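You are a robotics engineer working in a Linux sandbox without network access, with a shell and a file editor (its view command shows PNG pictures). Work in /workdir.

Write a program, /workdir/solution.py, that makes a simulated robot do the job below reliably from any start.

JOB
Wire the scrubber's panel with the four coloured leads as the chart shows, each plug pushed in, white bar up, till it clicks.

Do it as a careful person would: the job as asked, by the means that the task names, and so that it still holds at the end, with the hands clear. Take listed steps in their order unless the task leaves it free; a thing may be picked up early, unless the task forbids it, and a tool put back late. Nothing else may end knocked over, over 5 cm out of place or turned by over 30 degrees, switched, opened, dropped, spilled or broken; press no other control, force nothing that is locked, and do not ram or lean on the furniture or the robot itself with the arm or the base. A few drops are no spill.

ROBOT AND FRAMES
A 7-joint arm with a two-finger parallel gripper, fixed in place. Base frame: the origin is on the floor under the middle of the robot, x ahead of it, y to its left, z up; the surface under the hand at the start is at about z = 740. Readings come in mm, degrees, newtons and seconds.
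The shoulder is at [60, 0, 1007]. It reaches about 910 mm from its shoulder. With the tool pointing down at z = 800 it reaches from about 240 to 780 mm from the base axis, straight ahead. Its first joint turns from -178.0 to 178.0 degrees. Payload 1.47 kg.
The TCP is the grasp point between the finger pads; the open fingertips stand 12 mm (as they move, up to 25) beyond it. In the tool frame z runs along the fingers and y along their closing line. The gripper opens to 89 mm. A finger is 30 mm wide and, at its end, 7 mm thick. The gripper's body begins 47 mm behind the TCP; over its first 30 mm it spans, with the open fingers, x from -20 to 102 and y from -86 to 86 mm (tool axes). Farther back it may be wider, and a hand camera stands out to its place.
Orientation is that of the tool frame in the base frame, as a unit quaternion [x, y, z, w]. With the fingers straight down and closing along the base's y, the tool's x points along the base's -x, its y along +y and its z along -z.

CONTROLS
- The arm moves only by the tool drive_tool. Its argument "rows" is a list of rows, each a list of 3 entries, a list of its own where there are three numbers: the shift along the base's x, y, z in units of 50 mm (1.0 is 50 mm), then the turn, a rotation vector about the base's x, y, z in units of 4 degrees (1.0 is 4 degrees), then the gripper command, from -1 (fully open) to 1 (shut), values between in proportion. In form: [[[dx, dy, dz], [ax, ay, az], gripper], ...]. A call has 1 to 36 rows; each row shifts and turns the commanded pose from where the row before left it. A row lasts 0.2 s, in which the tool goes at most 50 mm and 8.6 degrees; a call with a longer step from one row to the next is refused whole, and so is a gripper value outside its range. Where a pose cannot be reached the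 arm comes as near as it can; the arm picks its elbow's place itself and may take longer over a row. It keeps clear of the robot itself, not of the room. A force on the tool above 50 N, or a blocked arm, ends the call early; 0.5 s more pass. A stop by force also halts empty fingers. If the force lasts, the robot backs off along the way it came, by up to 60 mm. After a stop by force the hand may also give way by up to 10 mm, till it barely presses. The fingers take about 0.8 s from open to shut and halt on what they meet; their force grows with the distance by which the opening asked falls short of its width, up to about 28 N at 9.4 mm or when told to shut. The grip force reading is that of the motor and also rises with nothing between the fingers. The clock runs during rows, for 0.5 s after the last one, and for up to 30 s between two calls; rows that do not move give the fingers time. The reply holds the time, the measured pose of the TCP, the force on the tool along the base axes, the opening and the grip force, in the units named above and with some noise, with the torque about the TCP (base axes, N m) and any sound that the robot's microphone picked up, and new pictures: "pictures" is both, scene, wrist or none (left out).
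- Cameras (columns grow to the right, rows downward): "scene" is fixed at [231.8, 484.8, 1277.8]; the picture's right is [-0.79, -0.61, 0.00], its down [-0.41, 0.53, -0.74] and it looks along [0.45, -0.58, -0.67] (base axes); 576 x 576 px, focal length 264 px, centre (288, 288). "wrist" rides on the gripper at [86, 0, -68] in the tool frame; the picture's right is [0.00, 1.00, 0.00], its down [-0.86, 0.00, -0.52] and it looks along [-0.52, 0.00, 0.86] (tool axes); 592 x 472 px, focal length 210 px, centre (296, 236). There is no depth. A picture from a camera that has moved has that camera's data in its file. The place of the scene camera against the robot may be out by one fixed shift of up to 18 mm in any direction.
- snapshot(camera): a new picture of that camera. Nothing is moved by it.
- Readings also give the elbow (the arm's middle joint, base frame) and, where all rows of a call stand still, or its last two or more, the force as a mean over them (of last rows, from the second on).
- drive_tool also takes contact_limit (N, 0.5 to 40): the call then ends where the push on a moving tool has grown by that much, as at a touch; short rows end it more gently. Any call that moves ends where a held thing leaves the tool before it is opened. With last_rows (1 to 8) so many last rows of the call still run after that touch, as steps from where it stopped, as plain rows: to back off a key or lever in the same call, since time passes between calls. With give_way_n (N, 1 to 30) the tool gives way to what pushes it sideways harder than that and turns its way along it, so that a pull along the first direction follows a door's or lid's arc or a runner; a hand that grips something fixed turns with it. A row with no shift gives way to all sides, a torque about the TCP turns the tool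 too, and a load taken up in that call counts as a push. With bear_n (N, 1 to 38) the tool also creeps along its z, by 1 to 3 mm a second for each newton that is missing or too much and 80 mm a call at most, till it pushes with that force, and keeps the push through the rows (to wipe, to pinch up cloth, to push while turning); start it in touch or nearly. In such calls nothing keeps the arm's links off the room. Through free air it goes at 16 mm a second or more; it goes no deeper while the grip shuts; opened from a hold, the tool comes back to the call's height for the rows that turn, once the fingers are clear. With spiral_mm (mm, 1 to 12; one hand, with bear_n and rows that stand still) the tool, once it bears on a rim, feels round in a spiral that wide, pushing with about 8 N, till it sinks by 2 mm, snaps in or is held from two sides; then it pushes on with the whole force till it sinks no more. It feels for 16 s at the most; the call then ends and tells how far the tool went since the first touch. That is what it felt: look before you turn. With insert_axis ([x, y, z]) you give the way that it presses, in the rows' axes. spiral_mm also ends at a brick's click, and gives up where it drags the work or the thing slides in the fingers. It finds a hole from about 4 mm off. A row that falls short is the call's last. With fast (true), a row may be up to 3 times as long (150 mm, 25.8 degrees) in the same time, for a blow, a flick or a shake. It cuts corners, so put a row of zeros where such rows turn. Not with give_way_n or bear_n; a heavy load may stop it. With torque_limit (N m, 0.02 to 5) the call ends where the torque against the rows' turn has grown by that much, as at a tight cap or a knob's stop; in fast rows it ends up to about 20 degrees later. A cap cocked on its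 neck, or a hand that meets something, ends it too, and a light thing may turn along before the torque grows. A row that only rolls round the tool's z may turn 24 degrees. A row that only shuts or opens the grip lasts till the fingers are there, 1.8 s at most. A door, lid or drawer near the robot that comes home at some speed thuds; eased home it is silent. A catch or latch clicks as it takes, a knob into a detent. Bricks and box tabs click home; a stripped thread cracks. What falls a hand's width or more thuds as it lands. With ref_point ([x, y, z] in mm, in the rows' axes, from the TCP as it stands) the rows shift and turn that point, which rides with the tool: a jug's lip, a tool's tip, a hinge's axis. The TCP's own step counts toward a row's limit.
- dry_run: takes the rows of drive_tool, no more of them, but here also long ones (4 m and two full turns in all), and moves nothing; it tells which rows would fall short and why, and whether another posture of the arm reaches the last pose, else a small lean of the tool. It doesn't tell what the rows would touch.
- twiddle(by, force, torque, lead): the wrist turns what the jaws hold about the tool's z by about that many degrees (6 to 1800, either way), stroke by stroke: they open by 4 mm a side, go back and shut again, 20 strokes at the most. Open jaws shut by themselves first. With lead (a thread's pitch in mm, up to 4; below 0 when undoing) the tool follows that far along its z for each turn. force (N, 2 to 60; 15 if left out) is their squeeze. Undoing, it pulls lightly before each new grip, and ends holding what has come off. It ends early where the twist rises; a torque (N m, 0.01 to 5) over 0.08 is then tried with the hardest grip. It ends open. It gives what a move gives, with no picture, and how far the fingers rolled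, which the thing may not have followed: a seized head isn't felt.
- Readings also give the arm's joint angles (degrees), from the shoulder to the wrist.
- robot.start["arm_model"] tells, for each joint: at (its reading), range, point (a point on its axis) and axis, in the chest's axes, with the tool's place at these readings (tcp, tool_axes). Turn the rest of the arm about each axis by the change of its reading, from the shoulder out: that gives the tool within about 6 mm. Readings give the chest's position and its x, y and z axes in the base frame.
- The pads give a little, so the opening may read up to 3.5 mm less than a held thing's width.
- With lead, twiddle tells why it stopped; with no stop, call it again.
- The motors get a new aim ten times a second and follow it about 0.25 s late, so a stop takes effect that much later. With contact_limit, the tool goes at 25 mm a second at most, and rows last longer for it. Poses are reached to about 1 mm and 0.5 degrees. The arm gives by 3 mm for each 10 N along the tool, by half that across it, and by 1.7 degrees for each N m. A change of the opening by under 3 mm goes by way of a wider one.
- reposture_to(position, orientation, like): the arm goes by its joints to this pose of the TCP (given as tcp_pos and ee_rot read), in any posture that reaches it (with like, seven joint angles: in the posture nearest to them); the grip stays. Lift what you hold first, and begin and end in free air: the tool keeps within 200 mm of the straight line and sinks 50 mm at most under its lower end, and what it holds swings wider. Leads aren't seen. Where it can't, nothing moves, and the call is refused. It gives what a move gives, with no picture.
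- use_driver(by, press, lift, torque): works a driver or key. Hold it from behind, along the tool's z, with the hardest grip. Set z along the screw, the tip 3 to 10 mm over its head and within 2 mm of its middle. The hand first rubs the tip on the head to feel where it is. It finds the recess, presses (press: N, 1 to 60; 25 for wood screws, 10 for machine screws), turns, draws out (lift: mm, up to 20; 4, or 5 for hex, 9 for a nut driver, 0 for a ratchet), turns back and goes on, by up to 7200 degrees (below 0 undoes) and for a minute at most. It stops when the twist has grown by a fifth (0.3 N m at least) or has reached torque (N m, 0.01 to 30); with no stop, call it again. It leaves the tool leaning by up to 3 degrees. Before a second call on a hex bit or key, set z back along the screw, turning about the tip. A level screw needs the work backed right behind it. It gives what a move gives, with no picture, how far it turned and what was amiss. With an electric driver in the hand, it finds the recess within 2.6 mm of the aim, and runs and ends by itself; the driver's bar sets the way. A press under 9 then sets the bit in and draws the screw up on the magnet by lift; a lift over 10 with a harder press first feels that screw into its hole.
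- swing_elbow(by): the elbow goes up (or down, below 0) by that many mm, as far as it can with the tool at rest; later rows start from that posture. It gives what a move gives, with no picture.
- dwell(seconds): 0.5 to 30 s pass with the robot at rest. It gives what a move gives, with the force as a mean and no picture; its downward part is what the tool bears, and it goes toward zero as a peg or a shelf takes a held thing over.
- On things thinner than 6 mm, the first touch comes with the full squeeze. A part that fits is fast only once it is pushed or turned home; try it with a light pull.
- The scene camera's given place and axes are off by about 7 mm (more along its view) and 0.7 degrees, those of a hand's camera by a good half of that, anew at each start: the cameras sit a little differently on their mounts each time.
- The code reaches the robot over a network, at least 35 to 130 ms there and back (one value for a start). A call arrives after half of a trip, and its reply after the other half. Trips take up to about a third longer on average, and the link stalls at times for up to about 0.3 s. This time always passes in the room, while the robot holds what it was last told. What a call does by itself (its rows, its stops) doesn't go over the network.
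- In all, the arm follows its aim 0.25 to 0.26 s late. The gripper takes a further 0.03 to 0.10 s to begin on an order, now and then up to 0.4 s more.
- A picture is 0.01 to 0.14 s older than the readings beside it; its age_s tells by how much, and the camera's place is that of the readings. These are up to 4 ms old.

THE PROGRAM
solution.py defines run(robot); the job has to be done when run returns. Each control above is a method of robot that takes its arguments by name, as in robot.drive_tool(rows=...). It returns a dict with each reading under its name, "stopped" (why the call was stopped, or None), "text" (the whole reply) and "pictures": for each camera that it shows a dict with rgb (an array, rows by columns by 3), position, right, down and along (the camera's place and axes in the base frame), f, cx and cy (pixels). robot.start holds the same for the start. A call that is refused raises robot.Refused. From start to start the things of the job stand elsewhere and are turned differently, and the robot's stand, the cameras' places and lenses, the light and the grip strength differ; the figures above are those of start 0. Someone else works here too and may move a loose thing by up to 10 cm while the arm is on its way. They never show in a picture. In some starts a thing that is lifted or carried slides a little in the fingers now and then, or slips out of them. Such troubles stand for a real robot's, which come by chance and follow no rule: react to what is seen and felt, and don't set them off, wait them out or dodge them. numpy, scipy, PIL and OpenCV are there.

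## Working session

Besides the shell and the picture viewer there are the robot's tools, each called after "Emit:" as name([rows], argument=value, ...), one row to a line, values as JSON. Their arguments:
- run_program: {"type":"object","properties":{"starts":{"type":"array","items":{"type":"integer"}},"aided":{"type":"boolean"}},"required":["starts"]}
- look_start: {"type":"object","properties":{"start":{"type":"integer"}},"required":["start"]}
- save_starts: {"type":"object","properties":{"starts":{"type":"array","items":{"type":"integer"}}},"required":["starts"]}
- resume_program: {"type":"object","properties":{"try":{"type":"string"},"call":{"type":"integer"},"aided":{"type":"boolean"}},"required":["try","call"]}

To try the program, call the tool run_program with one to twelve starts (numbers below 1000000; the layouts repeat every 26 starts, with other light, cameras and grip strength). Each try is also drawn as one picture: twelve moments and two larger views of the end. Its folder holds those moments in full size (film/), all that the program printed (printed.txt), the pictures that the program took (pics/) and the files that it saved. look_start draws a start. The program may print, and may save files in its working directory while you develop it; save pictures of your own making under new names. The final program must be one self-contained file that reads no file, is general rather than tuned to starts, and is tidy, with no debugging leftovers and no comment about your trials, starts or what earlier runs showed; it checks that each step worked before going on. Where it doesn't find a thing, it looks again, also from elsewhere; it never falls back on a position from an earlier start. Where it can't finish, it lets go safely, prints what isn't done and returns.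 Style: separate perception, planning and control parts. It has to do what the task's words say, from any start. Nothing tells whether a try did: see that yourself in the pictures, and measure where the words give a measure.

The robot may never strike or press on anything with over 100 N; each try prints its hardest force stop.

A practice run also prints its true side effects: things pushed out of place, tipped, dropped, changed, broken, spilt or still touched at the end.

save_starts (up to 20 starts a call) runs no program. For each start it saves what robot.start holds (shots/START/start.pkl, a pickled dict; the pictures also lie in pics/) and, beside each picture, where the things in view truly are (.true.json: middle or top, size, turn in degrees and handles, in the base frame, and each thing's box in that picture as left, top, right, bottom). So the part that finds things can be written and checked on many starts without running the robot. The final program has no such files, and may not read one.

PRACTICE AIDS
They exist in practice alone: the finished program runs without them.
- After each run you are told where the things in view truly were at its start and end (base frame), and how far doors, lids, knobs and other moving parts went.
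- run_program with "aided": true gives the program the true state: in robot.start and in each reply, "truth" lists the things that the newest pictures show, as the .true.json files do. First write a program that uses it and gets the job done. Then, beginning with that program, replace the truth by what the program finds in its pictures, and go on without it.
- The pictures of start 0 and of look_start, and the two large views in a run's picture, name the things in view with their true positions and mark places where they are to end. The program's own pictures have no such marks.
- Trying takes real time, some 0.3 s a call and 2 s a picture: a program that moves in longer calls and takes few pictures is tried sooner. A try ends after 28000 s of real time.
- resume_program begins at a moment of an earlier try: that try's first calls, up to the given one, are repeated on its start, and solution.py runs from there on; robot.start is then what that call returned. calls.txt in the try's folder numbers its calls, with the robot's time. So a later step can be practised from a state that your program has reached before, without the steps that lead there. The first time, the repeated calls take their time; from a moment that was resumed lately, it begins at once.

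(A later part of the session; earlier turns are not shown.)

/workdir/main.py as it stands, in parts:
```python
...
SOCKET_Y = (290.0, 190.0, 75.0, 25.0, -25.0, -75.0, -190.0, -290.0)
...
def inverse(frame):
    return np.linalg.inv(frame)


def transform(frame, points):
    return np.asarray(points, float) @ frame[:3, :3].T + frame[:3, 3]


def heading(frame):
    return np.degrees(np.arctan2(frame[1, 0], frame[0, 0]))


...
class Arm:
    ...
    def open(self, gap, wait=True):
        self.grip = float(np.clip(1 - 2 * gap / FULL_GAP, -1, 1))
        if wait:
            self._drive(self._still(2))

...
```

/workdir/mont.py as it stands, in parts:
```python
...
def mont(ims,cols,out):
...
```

```bash
cd /workdir && cat src/e_control.py; cat runs/008_start0/printed.txt
```

```text
# ======================================================================================
# Control
# ======================================================================================

class Setback(Exception):
    """A step did not work out; the job goes on from a fresh look."""


class Arm:
    """Moves the hand between poses given in the panel's frame, and takes pictures."""

    def __init__(self, robot):
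        self.robot, self.reply = robot, robot.start
        self.frame, self.mount = np.eye(4), np.eye(4)
        self.table_colour = None
        self.grip = -1.0
        self.sounds = ""

    @property
    def hand(self):
        tool = np.eye(4)
        tool[:3, :3] = Rotation.from_quat(self.reply["ee_rot"]).as_matrix()
        tool[:3, 3] = self.reply["tcp_pos"]
        return inverse(self.frame) @ tool @ TOOL_IN_HAND

    @property
    def gap(self):
        return self.reply["finger_gap"]

    @property
    def side(self):
        return 1 if self.reply["joint angles"][6] > 0 else -1

    def _rows(self, waypoints, stride, turn):
        rows, here = [], self.frame @ self.hand
        for waypoint in waypoints:
            there = self.frame @ waypoint
            shift = there[:3, 3] - here[:3, 3]
            spin = Rotation.from_matrix(there[:3, :3] @ here[:3, :3].T).as_rotvec(degrees=True)
            count = int(np.ceil(max(np.linalg.norm(shift) / stride, np.linalg.norm(spin) / turn, 1)))
            rows += [[(shift / count / 50).tolist(), (spin / count / 4).tolist(), self.grip]] * count
            here = there
        return rows

    def _still(self, count):
        return [[[0, 0, 0], [0, 0, 0], self.grip]] * count

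    def _drive(self, rows, **options):
        """Runs rows; returns whether they ran to their end."""
        for first in range(0, len(rows), 36):
            self.reply = self.robot.drive_tool(rows=rows[first:first + 36], **options)
            self.sounds += str(self.reply.get("heard", ""))
            if self.reply.get("heard") or self.reply["stopped"]:
                log("      heard", self.reply.get("heard"), "stop", str(self.reply["stopped"])[:110])
            if self.reply["stopped"]:
                return False
        return True

    def can_follow(self, *waypoints):
        return "short" not in self.robot.dry_run(rows=self._rows(waypoints, 4000, 60))["text"]

    def move(self, *waypoints, stride=36.0):
        """Goes through free air."""
        if not self._drive(self._rows(waypoints, stride, 7.0) + self._still(1)):
            raise Setback(f"the arm was stopped: {self.reply['stopped']}")
        if np.linalg.norm(self.hand[:3, 3] - waypoints[-1][:3, 3]) > 12:
            raise Setback("the arm fell short")

    def settle(self, target, tolerance=0.6, tries=4):
        """Takes out what is left of the error at a pose."""
        for _ in range(tries):
            error = inverse(target) @ self.hand
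            turn = np.degrees(Rotation.from_matrix(error[:3, :3]).magnitude())
            if np.abs(error[:3, 3]).max() < tolerance and turn < 1.5 * tolerance:
                return
            self.move(target)

    def feel(self, target, force, stride=2.5):
        """Goes slowly toward a pose; returns whether something stopped the hand."""
        return not self._drive(self._rows([target], stride, 2.0) + self._still(1), contact_limit=force)

    def open(self, gap, wait=True):
        self.grip = float(np.clip(1 - 2 * gap / FULL_GAP, -1, 1))
        if wait:
            self._drive(self._still(2))

    def shut(self):
        self.open(0)

    def wind_wrist(self, side, bearing):
        """Goes to the plain posture with the wrist wound to this side, high above the table."""
        base = pose([0, 0, 0], bearing) @ pose([420, 0, 0], 35 * side)
        tool = shifted(base, [SHOULDER[0], 0, TABLE_Z + 260]) @ TOOL_IN_HAND
        self.move(inverse(self.frame) @ pose(tool[:3, 3], bearing + 35 * self.side))
        self.reply = self.robot.reposture_to(
            position=tool[:3, 3].tolist(), orientation=Rotation.from_matrix(tool[:3, :3]).as_quat().tolist(),
            like=[bearing, -5, 0, 115, 0, 70, 145 * side])

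    def view_of(self, picture):
        view = View(picture, self.gap)
        view.camera = inverse(self.frame) @ view.reported @ self.mount
        if self.table_colour is not None:
            view.sort_colours(self.table_colour)
        return view

    def look(self):
        self._drive(self._still(1), pictures="wrist")
        return self.view_of(self.reply["pictures"]["wrist"])


class Job:
    """Finds the panel, reads the chart, and then looks, plans and acts until all plugs are in."""

    def __init__(self, robot):
        self.robot, self.arm = robot, Arm(robot)
        self.reach = self.wiring = None
        self.seated = set()
        self.setbacks = [0] * len(SOCKET_Y)
        self.views, self.plugs = [], []

    # ---- Looking ----

    def look_from(self, camera, yaw=0.0, pitch=0.0):
        hand = self.reach.viewpoint(np.array(camera, float), self.arm.side, yaw, pitch)
        self.travel(hand, self.arm.side)
        return self.arm.look()

    def travel(self, hand, side, *onward):
        """Goes over the panel's height to a pose from which the arm can go on to the others."""
        def route():
            here = self.arm.hand
            return [shifted(end, [0, 0, max(0, SAFE_Z - end[2, 3])]) for end in (here, hand)] + [hand]

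        if side != self.arm.side or not self.arm.can_follow(*route(), *onward):
            log("   wind wrist", side, "was", self.arm.side)
            self.arm.move(route()[0])
            self.arm.wind_wrist(side, self.reach.bearing(hand[:3, 3]) + heading(self.arm.frame))
            if not self.arm.can_follow(*route(), *onward):
                raise Setback("out of reach")
        self.arm.move(*route())

    def find_panel(self):
        arm = self.arm
        rough, score = search_panel(arm.view_of(self.robot.start["pictures"]["wrist"]))
        log("panel rough", rough[:3, 3], heading(rough), score)
        arm.frame, self.reach = rough, Reach(rough)
        side = arm.side
        views = [self.look_from([-190, 0, 215], 0, 12)]
        views += [self.look_from([-130, 150 * side, 215], -10 * side, 0),
                  self.look_from([-170, -170 * side, 210], 45 * side, 10),
                  self.look_from([-200, 0, 170], 10 * side, 35)]
        fit = calibrate(views, rough)
        log("panel", fit.panel[:3, 3].round(2), round(heading(fit.panel), 2), "mount", fit.mount[:3, 3].round(2),
            Rotation.from_matrix(fit.mount[:3, :3]).as_rotvec(degrees=True).round(2), "agreement", round(fit.agreement, 2))
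        arm.frame, arm.mount, self.reach = fit.panel, fit.mount, Reach(fit.panel)
        for view in views:
            view.camera = fit.camera(view)
        arm.table_colour = table_colour(views)

    def find_wiring(self):
        for camera, pitch in (([-70, 0, 320], 42), ([-130, 80, 300], 48), ([-130, -80, 300], 48)):
            self.wiring = read_chart(self.look_from(camera, 0, pitch))
            log("wiring", self.wiring)
            if self.wiring:
                return
        raise Setback("the chart could not be read")

    def survey(self):
        """Looks along the panel and returns what lies on the table."""
        ys = [plug.place[1] for plug in self.plugs] + [SOCKET_Y[s] for s in self.empty()]
        low, high = (min(ys) - 40, max(ys) + 40) if self.plugs else (-380, 380)
        count = max(3, int(np.ceil((high - low) / 170)) + 1)
        ys = (low + high) / 2 + np.linspace(-0.5, 0.5, count) * max(high - low, 220)
        if abs(self.arm.hand[1, 3] - ys[0]) > abs(self.arm.hand[1, 3] - ys[-1]):
            ys = ys[::-1]
        self.arm.open(FULL_GAP, wait=False)
        self.views = [self.look_from([-120 if index % 2 else -220, y, 240]) for index, y in enumerate(ys)]
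        self.plugs = []
        for colour in COLOURS:
            count = sum(self.wiring[socket] == colour for socket in self.empty())
            self.plugs += find_plugs(self.views, colour, count, self.seated) if count else []
        for plug in self.plugs:
            log("   plug", describe(plug))
        return Table(map_leads(self.views), self.plugs, self.seated)

    def empty(self):
        return [socket for socket in range(len(SOCKET_Y)) if socket not in self.seated]

    # ---- Handling ----

    def pick_up(self, step):
        """Takes the step's plug and returns its pose in the hand."""
        arm, grasp = self.arm, step.grasp
        end = step.release if step.socket is None else socket_pose(step.socket) @ inverse(grasp.held)
        arm.open(grasp.gap, wait=False)
        self.travel(shifted(grasp.hand, [0, 0, 65]), step.side, grasp.hand, shifted(end, [0, 0, 40]), end)
        view = arm.look()
        old = grasp.plug
        patch = Patch(view, old.colour, old.place)
        others = patches_of(self.views, old.colour, old.place)[:2]
        alone, cost = refine_plug([patch], old.pose, [15, 15, 0, 0, 0, 30])
        plug = Plug(old.colour, alone, 1 - cost / patch.blank_cost())
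        log("   close", describe(plug))
        if plug.match < 0.5 or np.linalg.norm(plug.place - old.place) > 5:
            raise Setback("the plug is no longer where it was")
        plug.pose = refine_plug([patch] + others, alone, [5, 5, 3, 10, 10, 10])[0]
        log("   multi", describe(plug))
        hand = pose(plug.place * [1, 1, 0], heading(plug.pose)) \
            @ inverse(pose(old.place * [1, 1, 0], heading(old.pose))) @ grasp.hand
        above = shifted(hand, [0, 0, 20])
        arm.move(above, stride=15)
        arm.settle(above, 0.8)
        touched = arm.feel(hand, 6, stride=4)
        if not touched:
            arm.settle(hand, 0.8, tries=1)
        log("   down", touched, (arm.hand[:3, 3] - hand[:3, 3]).round(1))
        if arm.hand[2, 3] - hand[2, 3] > 6:
            raise Setback("something is under the fingers")
        arm.shut()
        held = Grasp(plug, arm.hand, grasp.gap, 0, grasp.proper).held
        log("   gap", arm.gap, arm.reply["grip_force"], "held", held[:3, 3].round(2), round(Plug("", held, 0).pitch, 1))
        if abs(arm.gap - (22 if abs(held[1, 1]) > 0.5 else 16)) > 1.8:
            raise Setback("the fingers did not close on the plug alone")
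        return held

    def carry(self, held, goal):
        """Lifts the plug, takes it along the panel and lowers it to this pose."""
        start = self.arm.hand @ held
        lifted = shifted(start, [0, 0, CARRY_Z - start[2, 3]])
        over = shifted(goal, [0, 0, CARRY_Z - goal[2, 3]])
        route = [lifted] + [shifted(end, [min(0, -65 - end[0, 3]), 0, 0]) for end in (lifted, over)] + [over, goal]
        self.arm.move(*[plug @ inverse(held) for plug in route], stride=16)

    def insert(self, colour, socket, held):
        arm, home = self.arm, socket_pose(socket)
        before = shifted(home, [-17, 0, 0])
        self.carry(held, before)
        seen = measure_held(arm.look(), colour, arm.hand, held)
        if seen is None:
            raise Setback("the plug was lost")
        log("   seen", seen[:3, 3].round(2), round(Plug("", seen, 0).pitch, 1), "gap", arm.gap)
        for y, z in ((0, 0), (0, 2.5), (0, -2.5), (2.5, 0), (-2.5, 0)):
            arm.settle(shifted(before, [0, y, z]) @ inverse(held), 0.5)
            arm.sounds = ""
            log("   at", (arm.hand @ held)[:3, 3].round(1))
            arm.feel(shifted(arm.hand, [17 + 12, 0, 0]), 20, stride=2)
            depth = (arm.hand @ held)[0, 3] - home[0, 3]
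            log("   pushed", (arm.hand @ held)[:3, 3].round(1), arm.sounds, arm.reply["contact_force"])
            if "snap" in arm.sounds:
                return
            arm.move(shifted(arm.hand, [-17 - depth, 0, 0]), stride=4)
        raise Setback("the plug would not go in")

    def let_go(self):
        """Opens the fingers a little and takes the hand straight up."""
        arm = self.arm
        if arm.grip > 0.99:
            arm.open(max(arm.gap, 16) + 9)
        arm.move(shifted(arm.hand, [-2, 0, 25]), shifted(arm.hand, [-10, 0, max(30, SAFE_Z - arm.hand[2, 3])]),
                 stride=20)

    def do_step(self, step):
        plug = step.grasp.plug
        log("STEP", plug.colour, "->", step.socket, "side", step.side, "gap", step.grasp.gap,
            "held", step.grasp.held[:3, 3].round(1), round(Plug("", step.grasp.held, 0).pitch), "t", self.arm.reply["time_s"])
        held = self.pick_up(step)
        if step.socket is None:
            self.carry(held, step.release @ step.grasp.held)
            plug.pose = self.arm.hand @ held
        else:
            self.insert(plug.colour, step.socket, held)
            self.seated.add(step.socket)
            self.plugs.remove(plug)

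    def run(self):
        self.find_panel()
        self.find_wiring()
        for _ in range(20):
            if not self.empty():
                break
            step = plan_step(self.survey(), self.wiring, self.reach, self.setbacks)
            if step is None:
                break
            try:
                self.do_step(step)
            except Setback as setback:
                log("SETBACK", setback)
                if step.socket is not None:
                    self.setbacks[step.socket] += 1
            self.let_go()
        log("END empty:", self.empty())


def describe(plug):
    return "%s %s yaw %.1f pitch %.1f roll %.1f match %.2f" % (
        plug.colour, plug.place.round(1), heading(plug.pose), plug.pitch, plug.roll, plug.match)


def log(*items):
    print(*items)


def run(robot):
    Job(robot).run()
panel rough [573.7 -46.  740. ] -0.08738968702643377 0.7787021095313782
panel [573.53 -51.12 739.58] -0.03 mount [-4.02  0.03  0.78] [ 0.   -0.16  0.16] agreement 0.98
wiring ('red', 'blue', 'yellow', 'red', 'blue', 'green', 'yellow', 'green')
   plug red [-80.9 133.9   8.6] yaw -37.7 pitch -0.4 roll 3.1 match 0.87
   plug red [-146.    52.7    9.2] yaw -38.2 pitch -0.1 roll 1.2 match 0.86
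   plug yellow [ -44.  -191.4    8.5] yaw 4.3 pitch 0.3 roll 1.7 match 0.87
   plug yellow [-50.8 -87.6   8. ] yaw 4.3 pitch 0.5 roll 2.9 match 0.85
   plug green [-111.1  -25.6    7.9] yaw 0.4 pitch -0.8 roll 2.0 match 0.87
   plug green [-115.1 -135.3    8.5] yaw -2.7 pitch -1.0 roll 1.5 match 0.87
   plug blue [-85.9 367.1   7.6] yaw -4.6 pitch -1.9 roll 4.5 match 0.89
   plug blue [-98.5 263.3   8. ] yaw -6.1 pitch -0.5 roll 1.3 match 0.88
   options [('red', 0, 0.0, 2.8), ('red', 3, 0.0, 2.9), ('yellow', 2, 0.0, 2.0), ('yellow', 6, 0.0, 0.9), ('green', 5, 0.0, 2.2), ('green', 7, 1.6, 5.6), ('blue', 1, 0.0, 1.7), ('blue', 4, 0.0, 9.5)]
STEP yellow -> 6 side 1 gap 36.0 held [  5.5   0.  -18. ] 0 t 45.4
   wind wrist 1 was -1
   close yellow [ -43.6 -191.4    8.5] yaw 4.3 pitch 0.3 roll 1.7 match 0.86
   multi yellow [ -43.7 -191.3    8.6] yaw 4.6 pitch 0.9 roll 2.8 match 0.86
   down False [ 0.2  0.7 -0.1]
   gap 22.0 27.7 held [  5.62   0.   -18.16] 0.6
   held raw [  8.17  -0.98 -20.18] depth -3.21
   seen [  5.8   -1.08 -18.01] -1.6 gap 22.0
   at [ -29.2 -189.9   39.8]
      heard None stop stopped in row 11: the force on the tool changed by as much as was asked; the commanded pose now lies on the r
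   pushed [ -22.5 -190.8   37.8]  [-2.2, -0.2, 0.1]
   at [ -29.  -190.5   42.4]
      heard None stop stopped in row 11: the force on the tool changed by as much as was asked; the commanded pose now lies on the r
   pushed [ -22.4 -190.9   40.4]  [-2.9, 0.0, -1.6]
   at [ -29.2 -190.2   37.8]
      heard None stop stopped in row 10: the force on the tool changed by as much as was asked; the commanded pose now lies on the r
   pushed [ -22.5 -191.5   35.5]  [-0.8, 0.1, 0.1]
   at [ -28.8 -187.6   40.4]
      heard snap stop stopped in row 15: the force on the tool changed by as much as was asked; the commanded pose now lies on the r
   pushed [ -12.1 -188.7   40. ] snap [-2.8, -0.4, 0.6]
   plug red [-80.9 134.1   8. ] yaw -37.6 pitch -0.9 roll 2.5 match 0.87
   plug red [-146.    52.7    8.4] yaw -38.0 pitch 0.4 roll 1.8 match 0.85
   plug yellow [-51.3 -87.2   8.3] yaw 1.0 pitch 0.0 roll 1.6 match 0.85
   plug green [-113.4 -136.1    8.6] yaw -1.3 pitch -1.4 roll 2.2 match 0.88
   plug green [-111.1  -25.8    8.3] yaw 0.3 pitch -0.3 roll 2.8 match 0.86
   plug blue [-86.1 366.4   8.4] yaw -5.4 pitch -1.1 roll 4.1 match 0.88
   plug blue [-98.6 263.1   8.8] yaw -5.8 pitch -0.8 roll 2.8 match 0.88
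   options [('red', 0, 0.0, 2.8), ('red', 3, 0.0, 2.9), ('yellow', 2, 0.0, 1.8), ('green', 5, 0.0, 2.2), ('green', 7, 0.0, 4.0), ('blue', 1, 0.0, 1.7), ('blue', 4, 0.0, 9.5)]
STEP blue -> 1 side -1 gap 36.0 held [  5.5   0.  -18.1] -1 t 137.1
   wind wrist -1 was 1
   close blue [-86.1 366.5   8.4] yaw -5.5 pitch -1.1 roll 4.1 match 0.88
   multi blue [-86.1 366.5   8.7] yaw -5.5 pitch -0.1 roll 4.8 match 0.88
   down False [-0.4  0.2 -0.1]
   gap 22.3 27.7 held [  5.79   0.   -18.02] -0.1
   held raw [ 10.05  -1.09 -20.98] depth -5.11
   seen [  6.27  -1.23 -17.54] 1.3 gap 22.3
   at [-28.9 190.2  40.1]
      heard snap stop stopped in row 14: the force on the tool changed by as much as was asked; the commanded pose now lies on the r
   pushed [-12.9 191.   40.3] snap [-1.0, -0.7, 2.7]
   plug red [-146.    52.5    8.8] yaw -37.9 pitch -0.7 roll 2.4 match 0.90
   plug red [-80.7 133.9   8.2] yaw -37.3 pitch -0.2 roll 5.6 match 0.88
   plug yellow [-51.6 -87.3   8.7] yaw 0.9 pitch 0.0 roll 0.7 match 0.84
   plug green [-113.4 -136.1    8.8] yaw -1.1 pitch -2.5 roll 1.3 match 0.87
   plug green [-111.1  -25.8    8.7] yaw 0.3 pitch -0.4 roll 3.3 match 0.87
   plug blue [-99.1 260.2   9.5] yaw 86.7 pitch -2.4 roll 3.0 match 0.87
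   options [('red', 0, 0.0, 2.8), ('red', 3, 0.0, 2.9), ('yellow', 2, 0.0, 1.8), ('green', 5, 0.8, 3.1), ('green', 7, 0.0, 4.0), ('blue', 4, 0.0, 2.0)]
STEP yellow -> 2 side 1 gap 36.0 held [  5.5   0.  -17.8] 0 t 204.1
   wind wrist 1 was -1
   close yellow [-51.  -87.2   8.7] yaw 0.5 pitch 0.0 roll 0.7 match 0.87
   multi yellow [-50.9 -87.    8.6] yaw 1.0 pitch 0.6 roll 2.7 match 0.87
   down False [-0.2  0.7 -0.2]
   gap 21.9 28.0 held [  5.93   0.   -17.64] 0.6
   held raw [  8.75  -0.92 -20.04] depth -3.68
   seen [  6.02  -1.03 -17.58] -3.1 gap 21.9
   at [-28.6  75.2  39.9]
      heard snap stop stopped in row 14: the force on the tool changed by as much as was asked; the commanded pose now lies on the r
   pushed [-12.5  75.9  39.9] snap [-0.3, 0.1, -0.3]
   plug red [-145.9   52.5    8.6] yaw -37.8 pitch -0.9 roll 2.2 match 0.90
   plug red [-80.5 133.9   8. ] yaw -37.4 pitch -0.0 roll 5.2 match 0.87
   plug green [-111.1  -25.7    8.6] yaw 0.9 pitch -1.3 roll 4.1 match 0.90
   plug green [-105.6 -116.3    8.4] yaw 0.5 pitch -2.3 roll 1.8 match 0.89
   plug blue [-98.9 260.4   9.2] yaw 86.7 pitch -2.6 roll 2.9 match 0.88
   options [('red', 0, 0.0, 2.8), ('red', 3, 0.0, 2.9), ('green', 5, 2.2, 4.5), ('green', 7, 8.6, 12.4), ('blue', 4, 0.0, 2.0)]
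STEP blue -> 4 side 1 gap 36.0 held [  5.5   0.  -17.5] -3 t 269.0
   close blue [-98.2 260.7   9.1] yaw 86.5 pitch -2.6 roll 2.9 match 0.87
   multi blue [-98.5 260.7   9.3] yaw 86.9 pitch -1.8 roll 4.2 match 0.87
   down False [-0.5 -0.2  0.1]
   gap 22.0 27.7 held [  5.61   0.   -17.47] -1.9
   held raw [  8.07  -1.2  -18.82] depth -2.69
   seen [  6.08  -1.28 -17.02] -2.1 gap 22.0
   at [-29.  -24.7  40.5]
      heard snap stop stopped in row 14: the force on the tool changed by as much as was asked; the commanded pose now lies on the r
   pushed [-12.6 -24.   40.9] snap [-0.8, 0.1, -0.3]
   plug red [-151.9   42.3    8.8] yaw -44.5 pitch -0.9 roll 2.0 match 0.89
   plug red [-80.6 133.8   8.4] yaw -37.5 pitch 0.8 roll 5.4 match 0.84
   plug green [-103.8 -110.4    8.5] yaw 4.7 pitch -2.0 roll 2.4 match 0.90
   plug green [-111.   -25.7    8.8] yaw -0.2 pitch -0.0 roll 4.5 match 0.90
   options [('red', 0, 52.6, 56.0), ('red', 3, 0.0, 3.0), ('green', 5, 22.7, 24.9), ('green', 7, 3.0, 6.8)]
STEP red -> 3 side -1 gap 36.0 held [  5.5   0.  -17.7] -1 t 326.2
   wind wrist -1 was 1
   close red [-151.9   42.6    8.8] yaw -44.5 pitch -0.9 roll 2.0 match 0.83
   multi red [-151.7   42.4    8.7] yaw -44.5 pitch 0.8 roll 2.8 match 0.83
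   down False [-0.4  0.2  0.3]
   gap 22.1 27.7 held [  4.84   0.   -18.21] 0.8
   held raw [  6.43  -0.95 -20.92] depth -2.98
   seen [  4.26  -1.04 -18.87] -4.5 gap 22.1
   at [-29.3  25.3  39.6]
      heard snap stop stopped in row 15: the force on the tool changed by as much as was asked; the commanded pose now lies on the r
   pushed [-11.2  26.   40.6] snap [0.1, 0.9, -0.4]
   plug red [-69.4 131.5   8.2] yaw 10.4 pitch 0.6 roll 1.9 match 0.83
   plug green [-103.9 -110.3    8.8] yaw 4.7 pitch -1.9 roll 2.5 match 0.89
   plug green [-111.1  -25.7    8.9] yaw 0.5 pitch -1.5 roll 4.6 match 0.89
   options [('red', 0, 96.0, 98.1), ('green', 5, 19.6, 21.8), ('green', 7, 2.9, 6.7)]
STEP green -> 7 side 1 gap 31.0 held [  5.5   0.  -17.7] -2 t 395.2
   wind wrist 1 was -1
   close green [-103.8 -110.3    8.8] yaw 4.8 pitch -1.9 roll 2.5 match 0.90
   multi green [-103.8 -110.3    8.8] yaw 4.8 pitch -1.9 roll 2.5 match 0.90
      heard None stop stopped in row 7: the force on the tool changed by as much as was asked; the commanded pose now lies on the ro
   down True [ 1.2 -0.2  3.2]
   gap 22.4 27.9 held [  3.77   0.   -21.12] -1.7
   held raw [  7.58  -1.27 -24.96] depth -5.37
   seen [  3.74  -1.43 -21.21] -1.9 gap 22.4
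   at [ -28.9 -290.1   39.9]
      heard snap stop stopped in row 15: the force on the tool changed by as much as was asked; the commanded pose now lies on the r
   pushed [ -12.1 -288.9   40. ] snap [-2.0, 0.8, 2.0]
   plug red [-69.7 131.5   8.7] yaw 10.4 pitch 0.6 roll 3.4 match 0.80
   plug green [-107.2  -41.6    8.4] yaw 56.7 pitch -0.6 roll 1.3 match 0.86
   options [('red', 0, 82.7, 84.8), ('green', 5, 1.5, 3.6)]
STEP green -> 5 side 1 gap 36.0 held [ 10.    0.  -18.1] -1 t 450.6
   close green [-106.4  -41.6    8.4] yaw 57.2 pitch -0.6 roll 1.3 match 0.90
   multi green [-106.8  -41.4    8.5] yaw 57.4 pitch 1.7 roll 2.7 match 0.90
   down False [1.  0.2 0.2]
   gap 22.3 28.0 held [  9.26   0.   -18.27] 1.6
   held raw [ 12.62  -1.08 -20.11] depth -3.7
   seen [  9.83  -1.18 -17.67] 0.8 gap 22.3
   at [-28.7 -74.7  40. ]
      heard snap stop stopped in row 14: the force on the tool changed by as much as was asked; the commanded pose now lies on the r
   pushed [-12.6 -74.1  39.9] snap [-2.5, 1.8, 0.1]
   plug red [-68.6 132.5   9. ] yaw 14.1 pitch 1.8 roll 4.5 match 0.83
   options [('red', 0, 104.9, 107.0), ('red', None, 76.2, 87.3)]
STEP red -> None side -1 gap 36.0 held [-13.   0. -22.] 2 t 493.0
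   wind wrist -1 was 1
   close red [-68.1 132.2   9. ] yaw 13.2 pitch 1.7 roll 4.5 match 0.89
   multi red [-68.3 132.3   9.2] yaw 13.5 pitch 2.1 roll 4.9 match 0.89
      heard None stop stopped in row 6: the force on the tool changed by as much as was asked; the commanded pose now lies on the ro
   down True [1.3 0.5 9.2]
SETBACK something is under the fingers
   plug red [-67.7 129.    8.8] yaw 13.9 pitch 1.4 roll 4.9 match 0.84
   options [('red', 0, 103.6, 105.7), ('red', None, 49.7, 60.9)]
STEP red -> None side -1 gap 36.0 held [-13.    0.  -22.2] 1 t 527.9
   close red [-67.3 129.1   8.8] yaw 13.4 pitch 1.4 roll 4.9 match 0.89
   multi red [-67.5 129.1   9.2] yaw 13.7 pitch 1.6 roll 5.2 match 0.89
   down False [ 0.2  0.6 -0.4]
   gap 22.0 28.2 held [-13.87   0.   -22.34] 1.4
      heard pop stop None
   plug red [-96.4 155.6   8.3] yaw 31.3 pitch 0.6 roll 1.1 match 0.87
   options [('red', 0, 0.6, 3.3)]
STEP red -> 0 side -1 gap 36.0 held [  5.5   0.  -18.2] 1 t 558.6
   close red [-96.  155.6   8.3] yaw 30.8 pitch 0.6 roll 1.1 match 0.89
   multi red [-96.2 155.7   8.6] yaw 31.2 pitch 1.2 roll 2.2 match 0.89
   down False [ 0.8 -0.2 -0.2]
   gap 21.8 28.0 held [  4.9    0.   -17.77] 1.2
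   held raw [  7.48  -1.11 -19.98] depth -3.36
   seen [  5.    -1.21 -17.72] -2.6 gap 21.8
   at [-29.  289.8  39.6]
      heard None stop stopped in row 10: the force on the tool changed by as much as was asked; the commanded pose now lies on the r
   pushed [-23.1 289.8  38.3]  [-3.6, -1.5, -0.1]
   at [-29.3 290.3  42.4]
      heard snap stop stopped in row 15: the force on the tool changed by as much as was asked; the commanded pose now lies on the r
   pushed [-13.5 291.1  41.2] snap [-1.9, 1.6, -0.5]
END empty: []
```

View /workdir/runs/008_start0/film.png

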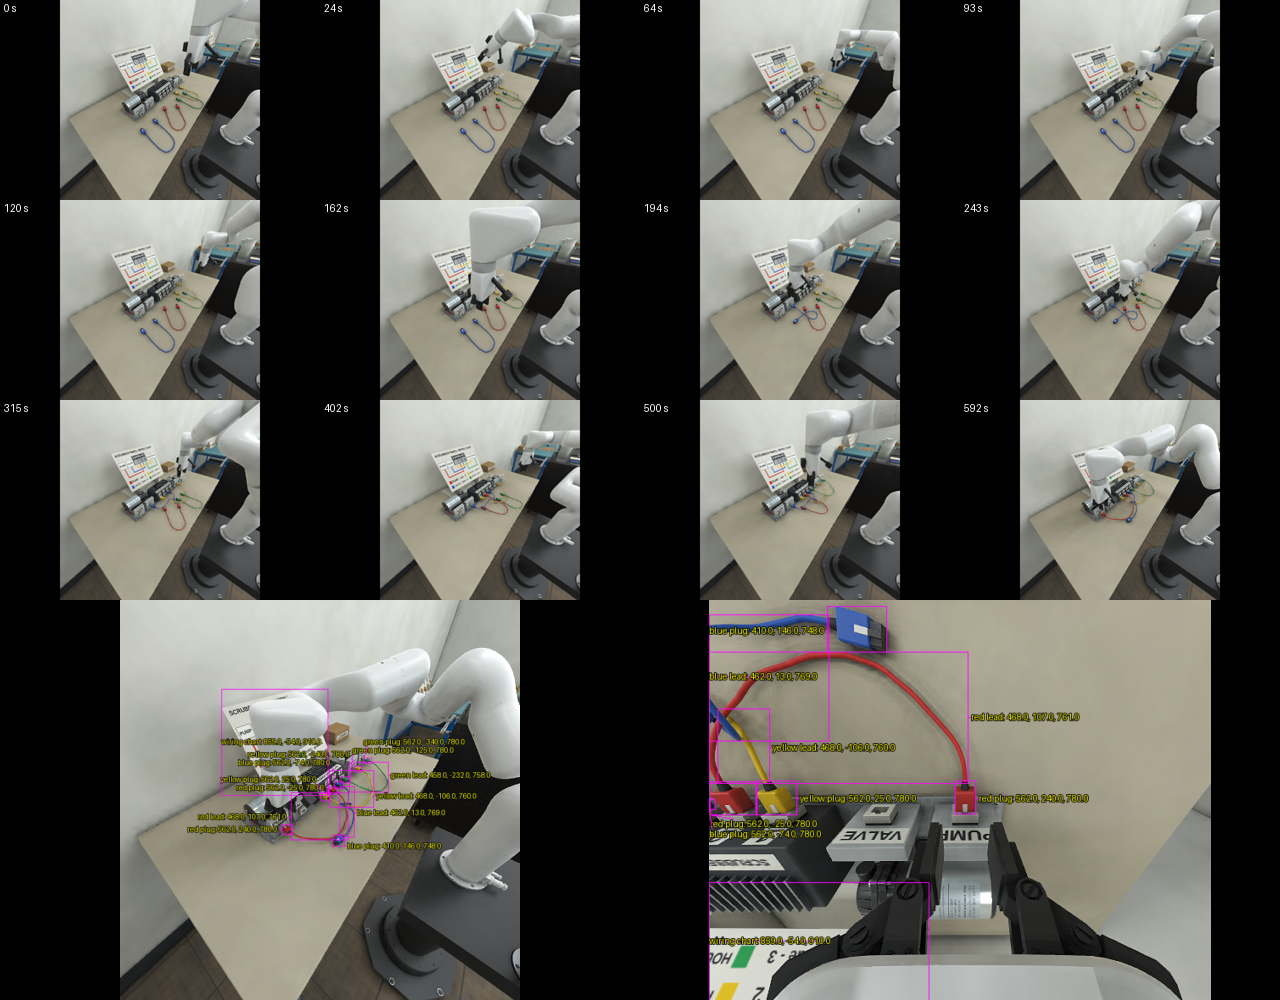

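```bash
cd /workdir && ls runs/008_start0/pics | grep png | tr '\n' ' '; cat mont.py tools.py lg.sh build.sh; tail -60 runs/008_start0/calls.txt | cut -c1-150
```

```text
000_scene.png 000_wrist.png 004_wrist.png 007_wrist.png 011_wrist.png 014_wrist.png 018_wrist.png 022_wrist.png 026_wrist.png 029_wrist.png 033_wrist.png 036_wrist.png 040_wrist.png 048_wrist.png 056_wrist.png 083_wrist.png 086_wrist.png 090_wrist.png 093_wrist.png 097_wrist.png 100_wrist.png 108_wrist.png 115_wrist.png 123_wrist.png 126_wrist.png 130_wrist.png 133_wrist.png 136_wrist.png 144_wrist.png 154_wrist.png 160_wrist.png 164_wrist.png 167_wrist.png 170_wrist.png 173_wrist.png 177_wrist.png 183_wrist.png 191_wrist.png 195_wrist.png 198_wrist.png 201_wrist.png 204_wrist.png 211_wrist.png 222_wrist.png 233_wrist.png 236_wrist.png 239_wrist.png 242_wrist.png 245_wrist.png 252_wrist.png 261_wrist.png 268_wrist.png 271_wrist.png 274_wrist.png 277_wrist.png 281_wrist.png 287_wrist.png 298_wrist.png 301_wrist.png 304_wrist.png 311_wrist.png 318_wrist.png 321_wrist.png 325_wrist.png 328_wrist.png 338_wrist.png 341_wrist.png 345_wrist.png 348_wrist.png 354_wrist.png import sys,cv2,numpy as np
def mont(ims,cols,out):
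    h=max(i.shape[0] for i in ims); w=max(i.shape[1] for i in ims)
    rows=(len(ims)+cols-1)//cols
    M=np.zeros((rows*h,cols*w,3),np.uint8)
    for k,i in enumerate(ims):
        if i.ndim==2: i=cv2.cvtColor(i,cv2.COLOR_GRAY2BGR)
        M[k//cols*h:k//cols*h+i.shape[0],k%cols*w:k%cols*w+i.shape[1]]=i
    cv2.imwrite(out,M)
import json,cv2,glob,numpy as np
from scipy.spatial.transform import Rotation as Rot
def loadpic(p):
    d=json.load(open(p[:-4]+'.json')); d={k:(np.array(v,float) if isinstance(v,list) else v) for k,v in d.items()}
    d['rgb']=cv2.imread(p)[:,:,::-1].copy(); d['path']=p; return d
def camR(d):
    R=np.stack([d['right'],d['down'],d['along']],1); u,_,vt=np.linalg.svd(R); return u@vt
class Cam:
    def __init__(s,d,x=np.zeros(8)):
        R=camR(d); s.R=R@Rot.from_rotvec(x[:3],degrees=True).as_matrix(); s.T=d['position']+R@x[3:6]; s.f=d['f']+x[6]; s.c=np.array([d['cx'],d['cy']])-0.5; s.rgb=d['rgb']
    def proj(s,P):
        q=(np.asarray(P,float)-s.T)@s.R; return q[...,:2]/q[...,2:]*s.f+s.c
    def ray(s,uv):
        n=(np.asarray(uv,float)-s.c)/s.f; return np.concatenate([n,np.ones(n.shape[:-1]+(1,))],-1)@s.R.T
    def rect(s,o,u,v,w,h,sc):
        a,b=np.meshgrid(np.arange(int(w*sc))/sc,np.arange(int(h*sc))/sc)
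        p=s.proj(np.array(o)+a[...,None]*np.array(u)+b[...,None]*np.array(v)).astype(np.float32)
        return cv2.remap(s.rgb,p[...,0],p[...,1],cv2.INTER_CUBIC)
sed 's/contact_force/F/; s/time_s/t/; s/finger_gap/gap/; s/grip_force/gf/; s/mean force/mF/; s/tcp_pos: //; s/ee_rot: //' "$@"
cd /workdir; cat src/*.py > main.py
263 489.8 s drive_tool
264 489.9 s dry_run
265 492.1 s drive_tool
266 493.0 s drive_tool
267 498.1 s drive_tool
268 500.3 s drive_tool
269 506.3 s reposture_to
270 506.4 s dry_run
271 510.5 s drive_tool
272 511.3 s drive_tool
273 513.2 s drive_tool
274 514.2 s drive_tool
275 516.0 s drive_tool
276 518.2 s drive_tool
277 518.4 s dry_run
278 520.6 s drive_tool
279 521.4 s drive_tool
280 521.6 s dry_run
281 523.8 s drive_tool
282 524.6 s drive_tool
283 524.9 s dry_run
284 527.1 s drive_tool
285 527.9 s drive_tool
286 531.1 s dry_run
287 534.4 s drive_tool
288 535.2 s drive_tool
289 537.1 s drive_tool
290 539.1 s drive_tool
291 540.1 s drive_tool
292 541.3 s drive_tool
293 545.3 s drive_tool
294 547.4 s drive_tool
295 549.6 s drive_tool
296 549.7 s dry_run
297 551.3 s drive_tool
298 552.1 s drive_tool
299 552.3 s dry_run
300 554.6 s drive_tool
301 555.4 s drive_tool
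302 555.6 s dry_run
303 557.9 s drive_tool
304 558.6 s drive_tool
305 560.7 s dry_run
306 563.9 s drive_tool
307 564.7 s drive_tool
308 566.6 s drive_tool
309 567.6 s drive_tool
310 569.6 s drive_tool
311 571.0 s drive_tool
312 576.0 s drive_tool
313 576.9 s drive_tool
314 578.2 s drive_tool
315 579.3 s drive_tool
316 580.3 s drive_tool
317 582.9 s drive_tool
318 584.1 s drive_tool
319 585.2 s drive_tool
320 588.8 s drive_tool
321 590.0 s drive_tool
322 592.0 s drive_tool
```

```bash
cd /workdir && cat > sheet.py <<'E'
import sys,cv2,glob
from mont import mont
run=sys.argv[1]; out=sys.argv[2]; cols=int(sys.argv[3]); ids=sys.argv[4:]
ims=[]
for i in ids:
    im=cv2.imread(f'{run}/pics/{int(i):03d}_wrist.png')[::-1,::-1].copy()
    cv2.putText(im,i,(5,20),0,0.7,(0,255,255),2); ims.append(im)
mont(ims,cols,'v/'+out+'.png')
E
python3 sheet.py runs/008_start0 a 3 126 130 170 201 242 274 304 311 328
```

```text
(no output)
```

View /workdir/v/a.png

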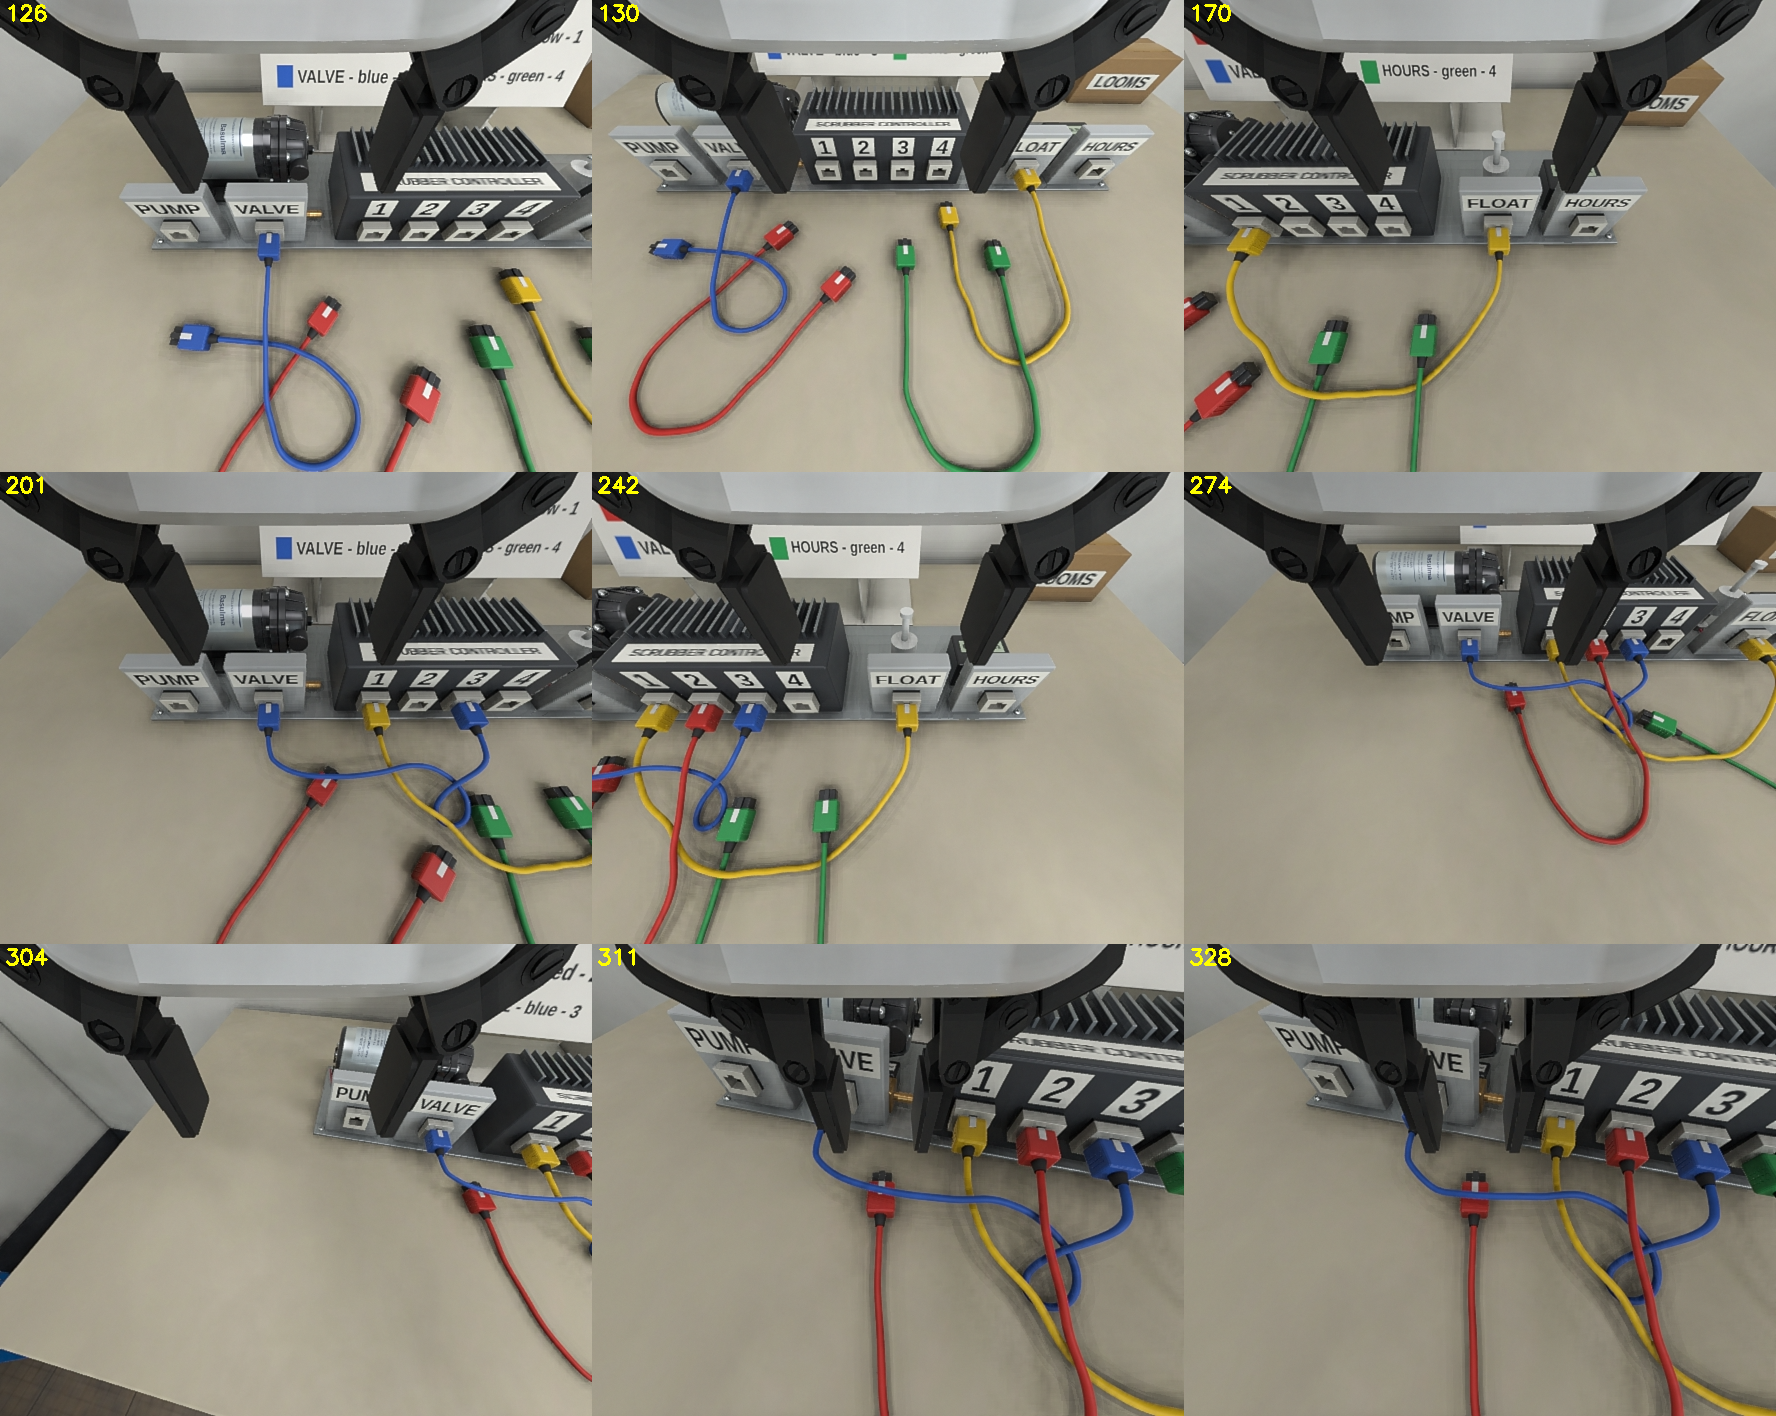

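```bash
cd /workdir && ls -la --time-style=full-iso runs/008_start0 runs/008_start0/pics | sed -n '1,16p;$p'; ls -la --time-style=full-iso solution.py; ls runs; cat t2.py; cat base.py | head -80
```

```text
runs/008_start0:
total 1148
drwxr-xr-x 4 agent agent    4096 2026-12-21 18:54:30.070996431 +0000 .
drwxr-xr-x 8 agent agent    4096 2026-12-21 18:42:18.338961415 +0000 ..
-rw-r--r-- 1 agent agent    7070 1970-01-01 00:00:00.000000000 +0000 calls.txt
drwxr-xr-x 2 agent agent    4096 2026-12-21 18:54:29.954996426 +0000 film
-rw-r--r-- 1 agent agent 1077982 1970-01-01 00:00:00.000000000 +0000 film.png
drwxr-xr-x 2 agent agent    4096 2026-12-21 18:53:41.806047936 +0000 pics
-rw-r--r-- 1 agent agent   10824 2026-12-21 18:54:07.350995344 +0000 printed.txt
-rw-r--r-- 1 agent agent   55842 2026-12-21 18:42:18.347827759 +0000 solution.py

runs/008_start0/pics:
total 24280
drwxr-xr-x 2 agent agent   4096 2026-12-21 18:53:41.806047936 +0000 .
drwxr-xr-x 4 agent agent   4096 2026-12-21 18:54:30.070996431 +0000 ..
-rw-r--r-- 1 agent agent    197 1970-01-01 00:00:00.000000000 +0000 000_scene.json
-rw-r--r-- 1 agent agent 312595 1970-01-01 00:00:00.000000000 +0000 354_wrist.png
-rw-r--r-- 1 agent agent 55842 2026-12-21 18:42:03.063662712 +0000 solution.py
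003_start0
004_start0
005_start0
006_start0
007_start21
008_start0
from main import *
import pickle,time,glob
from mont import mont
from tools import loadpic
out=pickle.load(open('panels.pkl','rb'))
L=sorted(glob.glob('runs/004_start0/pics/*wrist.png'))[:14]
V=[View(loadpic(p),88.7) for p in L]
c=calibrate(V,out[0])
def prep(p,gap=88.7):
    v=View(loadpic(p),gap); v.camera=c.camera(v); return v
S=[prep('runs/003_start0/pics/000_wrist.png'),prep('runs/003_start0/pics/013_wrist.png',0)]
tc=table_colour(S); print(tc)
for v in S: v.sort_colours(tc)
for SS in (S,S[:1]):
  for col in COLOURS:
    t=time.time()
    for p in find_plugs(SS,col,2,[]): print(col,transform(c.panel,p.place).round(1),'yaw %.1f pitch %.1f roll %.1f match %.2f'%(heading(p.pose),p.pitch,p.roll,p.match),'%.1fs'%(time.time()-t))
for n in ('017',):
    v=prep(f'runs/004_start0/pics/{n}_wrist.png'); v.sort_colours(tc); t=time.time(); print(read_chart(v),time.time()-t)
hands={'009':([471.6,214.2,766.4],[0.021,1,-.001,.004]),'010':([470.7,213.2,815.5],[0.021,1,-.001,.004]),'015':([526,139,798.8],[0,1,0,-.001]),'020':([542.2,140,798.7],[0,1,0,-.001]),'046':([557,140.1,798.4],[0,1,-.002,-.006])}
ims=[]
for n,(p,q) in hands.items():
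    v=prep(f'runs/005_start0/pics/{n}_wrist.png',22); v.sort_colours(tc)
    T=np.eye(4); T[:3,:3]=Rotation.from_quat(q).as_matrix(); T[:3,3]=p; H=inverse(c.panel)@T@TOOL_IN_HAND
    t=time.time(); h,cost=measure_held(v,'blue',H,pose([5.4,0,-18.4])); print(n,h[:3,3].round(2),Plug('',h,0).pitch.round(1),cost,(H@h)[:3,3].round(1),time.time()-t)
import numpy as np, cv2
from scipy.spatial.transform import Rotation as Rot
def toolR(yaw,pitch=0):
    R0=np.diag([-1.,1,-1])
    return Rot.from_euler('z',yaw,degrees=True).as_matrix()@Rot.from_euler('y',-pitch,degrees=True).as_matrix()@R0
def G(gap): return 1-2*gap/88.7
class Arm:
    def __init__(s,robot):
        s.r=robot; s.last=robot.start; s.sync(); s.g=-1
    def sync(s):
        s.p=np.array(s.last['tcp_pos']); s.R=Rot.from_quat(s.last['ee_rot']).as_matrix()
    def show(s,tag=''):
        t=[l for l in s.last['text'].split('\n') if not l.startswith(('joint','elbow','chest'))]
        print(tag,np.round(s.p,1),'->',' | '.join(t),'STOP' if s.last['stopped'] else '')
    def go(s,p,R=None,g=None,step=40,pics=None,hold=0,**kw):
        R=s.R if R is None else R
        if g is not None: s.g=g
        d=np.array(p,float)-s.p; rv=Rot.from_matrix(R@s.R.T).as_rotvec(degrees=True)
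        n=int(max(1,np.ceil(np.linalg.norm(d)/step),np.ceil(np.linalg.norm(rv)/7)))
        rows=[[list(d/n/50),list(rv/n/4),s.g]]*n+[[[0,0,0],[0,0,0],s.g]]*hold
        if pics: kw['pictures']=pics
        s.last=s.r.drive_tool(rows=rows,**kw); s.p=np.array(p,float); s.R=R
        s.show('go')
        if s.last['stopped']: s.sync()
        return s.last
    def fine(s,p,R,n=3,**kw):
        s.go(p,R,hold=1,**kw)
        for i in range(n):
            e=np.array(p)-s.last['tcp_pos']; dR=R@Rot.from_quat(s.last['ee_rot']).as_matrix().T
            s.go(s.p+e,dR@s.R,hold=1)
```

```bash
cd /workdir && ls shots/3 shots/3/pics; python3 -c "
import json;print(json.dumps(json.load(open('shots/3/pics/000_wrist.true.json')))[:1500])"; cat t1.py
```

```text
shots/3:
pics
start.pkl

shots/3/pics:
000_scene.json
000_scene.png
000_scene.true.json
000_wrist.json
000_wrist.png
000_wrist.true.json
{"time_s": 0.0, "things": [{"name": "red lead", "centre": [322.0, 334.0, 743.0], "corners": [[257.0, 354.0, 742.0], [289.0, 281.0, 742.0], [426.0, 315.0, 748.0], [393.0, 413.0, 748.0]], "top_z": 748.0, "box": [214, 222, 277, 287]}, {"name": "red plug", "centre": [415.0, 421.0, 748.0], "size": [16.0, 22.0, 46.0], "yaw": -158.0, "tilt": 90, "foot_top_z": [740.0, 756.0], "box": [274, 275, 286, 291]}, {"name": "red plug", "centre": [448.0, 322.0, 748.0], "size": [16.0, 22.0, 46.0], "yaw": -157.0, "tilt": 90, "foot_top_z": [740.0, 756.0], "box": [236, 285, 249, 301]}, {"name": "blue lead", "centre": [232.0, 449.0, 743.0], "corners": [[161.0, 439.0, 742.0], [208.0, 385.0, 742.0], [337.0, 465.0, 748.0], [272.0, 547.0, 748.0]], "top_z": 748.0, "box": [258, 181, 336, 259]}, {"name": "blue plug", "centre": [290.0, 561.0, 748.0], "size": [16.0, 22.0, 46.0], "yaw": -142.0, "tilt": 90, "foot_top_z": [740.0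, 756.0], "box": [333, 233, 350, 251]}, {"name": "blue plug", "centre": [355.0, 479.0, 748.0], "size": [16.0, 22.0, 46.0], "yaw": -137.0, "tilt": 90, "foot_top_z": [740.0, 756.0], "box": [297, 257, 312, 273]}, {"name": "yellow lead", "centre": [522.0, 184.0, 745.0], "corners": [[453.0, 203.0, 746.0], [483.0, 128.0, 746.0], [628.0, 166.0, 748.0], [590.0, 263.0, 748.0]], "top_z": 748.0, "box": [171, 292, 229, 328]}, {"name": "yellow plug", "centre": [612.0, 270.0, 748.0], "size": [16.0, 22.0, 46.0], "yaw": -116.0, "tilt": 90, "foot_top_z": [740.0, 756.0], "box": [226, 326, 238, 339]}, {"na
from main import *
import pickle,time
from mont import mont
from tools import loadpic
import glob
ims=[]; out={}
for i in range(26):
    d=pickle.load(open(f'shots/{i}/start.pkl','rb')); v=View(d['pictures']['wrist'],d['finger_gap'])
    t=time.time(); P,s=search_panel(v); t=time.time()-t
    c=calibrate([v],P); out[i]=c.panel
    print(i,P[:3,3].round(),round(heading(P)),round(s,2),'%.1fs'%t,c.panel[:3,3].round(1),round(heading(c.panel),1),round(c.agreement,2))
    im=v.rgb[:,:,::-1].astype(np.uint8).copy(); im[~v.free]=im[~v.free]//2+np.uint8([60,0,60])
    for p in v.project(transform(P,panel_pattern()[:,:3])): cv2.circle(im,tuple(p.round().astype(int)),1,(0,0,255),-1)
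    ims.append(im[::-1,::-1][:330])
mont(ims[:6],3,'v/a.png'); pickle.dump(out,open('panels.pkl','wb'))
L=sorted(glob.glob('runs/004_start0/pics/*wrist.png'))[:14]
V=[View(loadpic(p),88.7) for p in L]
c=calibrate(V,out[0]); print(c.panel[:3,3],heading(c.panel),c.mount[:3,3],Rotation.from_matrix(c.mount[:3,:3]).as_rotvec(degrees=True),c.agreement)
E=[]
for v in V:
    pts,px,n,_=match_edges(v,c.camera(v),2); e=((v.project(pts,c.camera(v))-px)*n).sum(1); print(len(e),np.median(abs(e)).round(2),end='; ')
    dep=((pts-c.camera(v)[:3,3])@c.camera(v)[:3,2])
    P_,Lg=panel_edges()
    for p,ee,dd in zip(pts,e,dep):
        k=np.argmin(abs(P_-p).sum(1)); y=min(SOCKET_Y,key=lambda y:abs(y-p[1]))
        E.append(((p[0],abs(y)<100,tuple(Lg[k]+0),p[2] if Lg[k][2] else p[1]-y),ee))
print()
for k in sorted(set(e[0] for e in E)): print([float(k[0]),k[1],[int(q) for q in k[2]],float(k[3])],np.median([e[1] for e in E if e[0]==k]).round(2))
```

```bash
cd /workdir && cat > lay.py <<'E'
from main import *
import pickle,json,glob
from mont import mont
P=pickle.load(open('panels.pkl','rb'))
BGR={'red':(0,0,255),'blue':(255,60,0),'yellow':(0,200,220),'green':(0,160,0)}
wir=('red', 'blue', 'yellow', 'red', 'blue', 'green', 'yellow', 'green')
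ims=[]; sc=0.3
for i in range(26):
    T={}
    for f in glob.glob(f'shots/{i}/pics/*.true.json'):
        for t in json.load(open(f))['things']: T[(t['name'],tuple(t.get('centre',[0])))]=t
    im=np.full((150,400,3),255,np.uint8)
    px=lambda p:(int(200-p[1]*sc),int(25-p[0]*sc))
    for s,y in enumerate(SOCKET_Y): cv2.circle(im,px((8,y)),4,BGR[wir[s]],-1)
    I=inverse(P[i])
    for (n,c),t in T.items():
        col=n.split()[0]
        if n.endswith('plug'):
            p=transform(I,c); a=np.radians(t['yaw']+180-heading(P[i])); d=np.array([np.cos(a),np.sin(a),0])
            cv2.line(im,px(p-20*d),px(p+20*d),BGR[col],5)
        if n.endswith('lead'):
            q=transform(I,t['corners']); cv2.polylines(im,[np.array([px(p) for p in q])],True,BGR[col],1)
    cv2.circle(im,px(transform(I,[0,0,0])),5,(0,0,0),-1)
    cv2.putText(im,str(i),(2,15),0,0.5,(0,0,0),1); cv2.rectangle(im,(0,0),(399,149),(0,0,0),1)
    ims.append(im)
mont(ims,4,'v/a.png')
E
python3 lay.py
```

```text
(no output)
```

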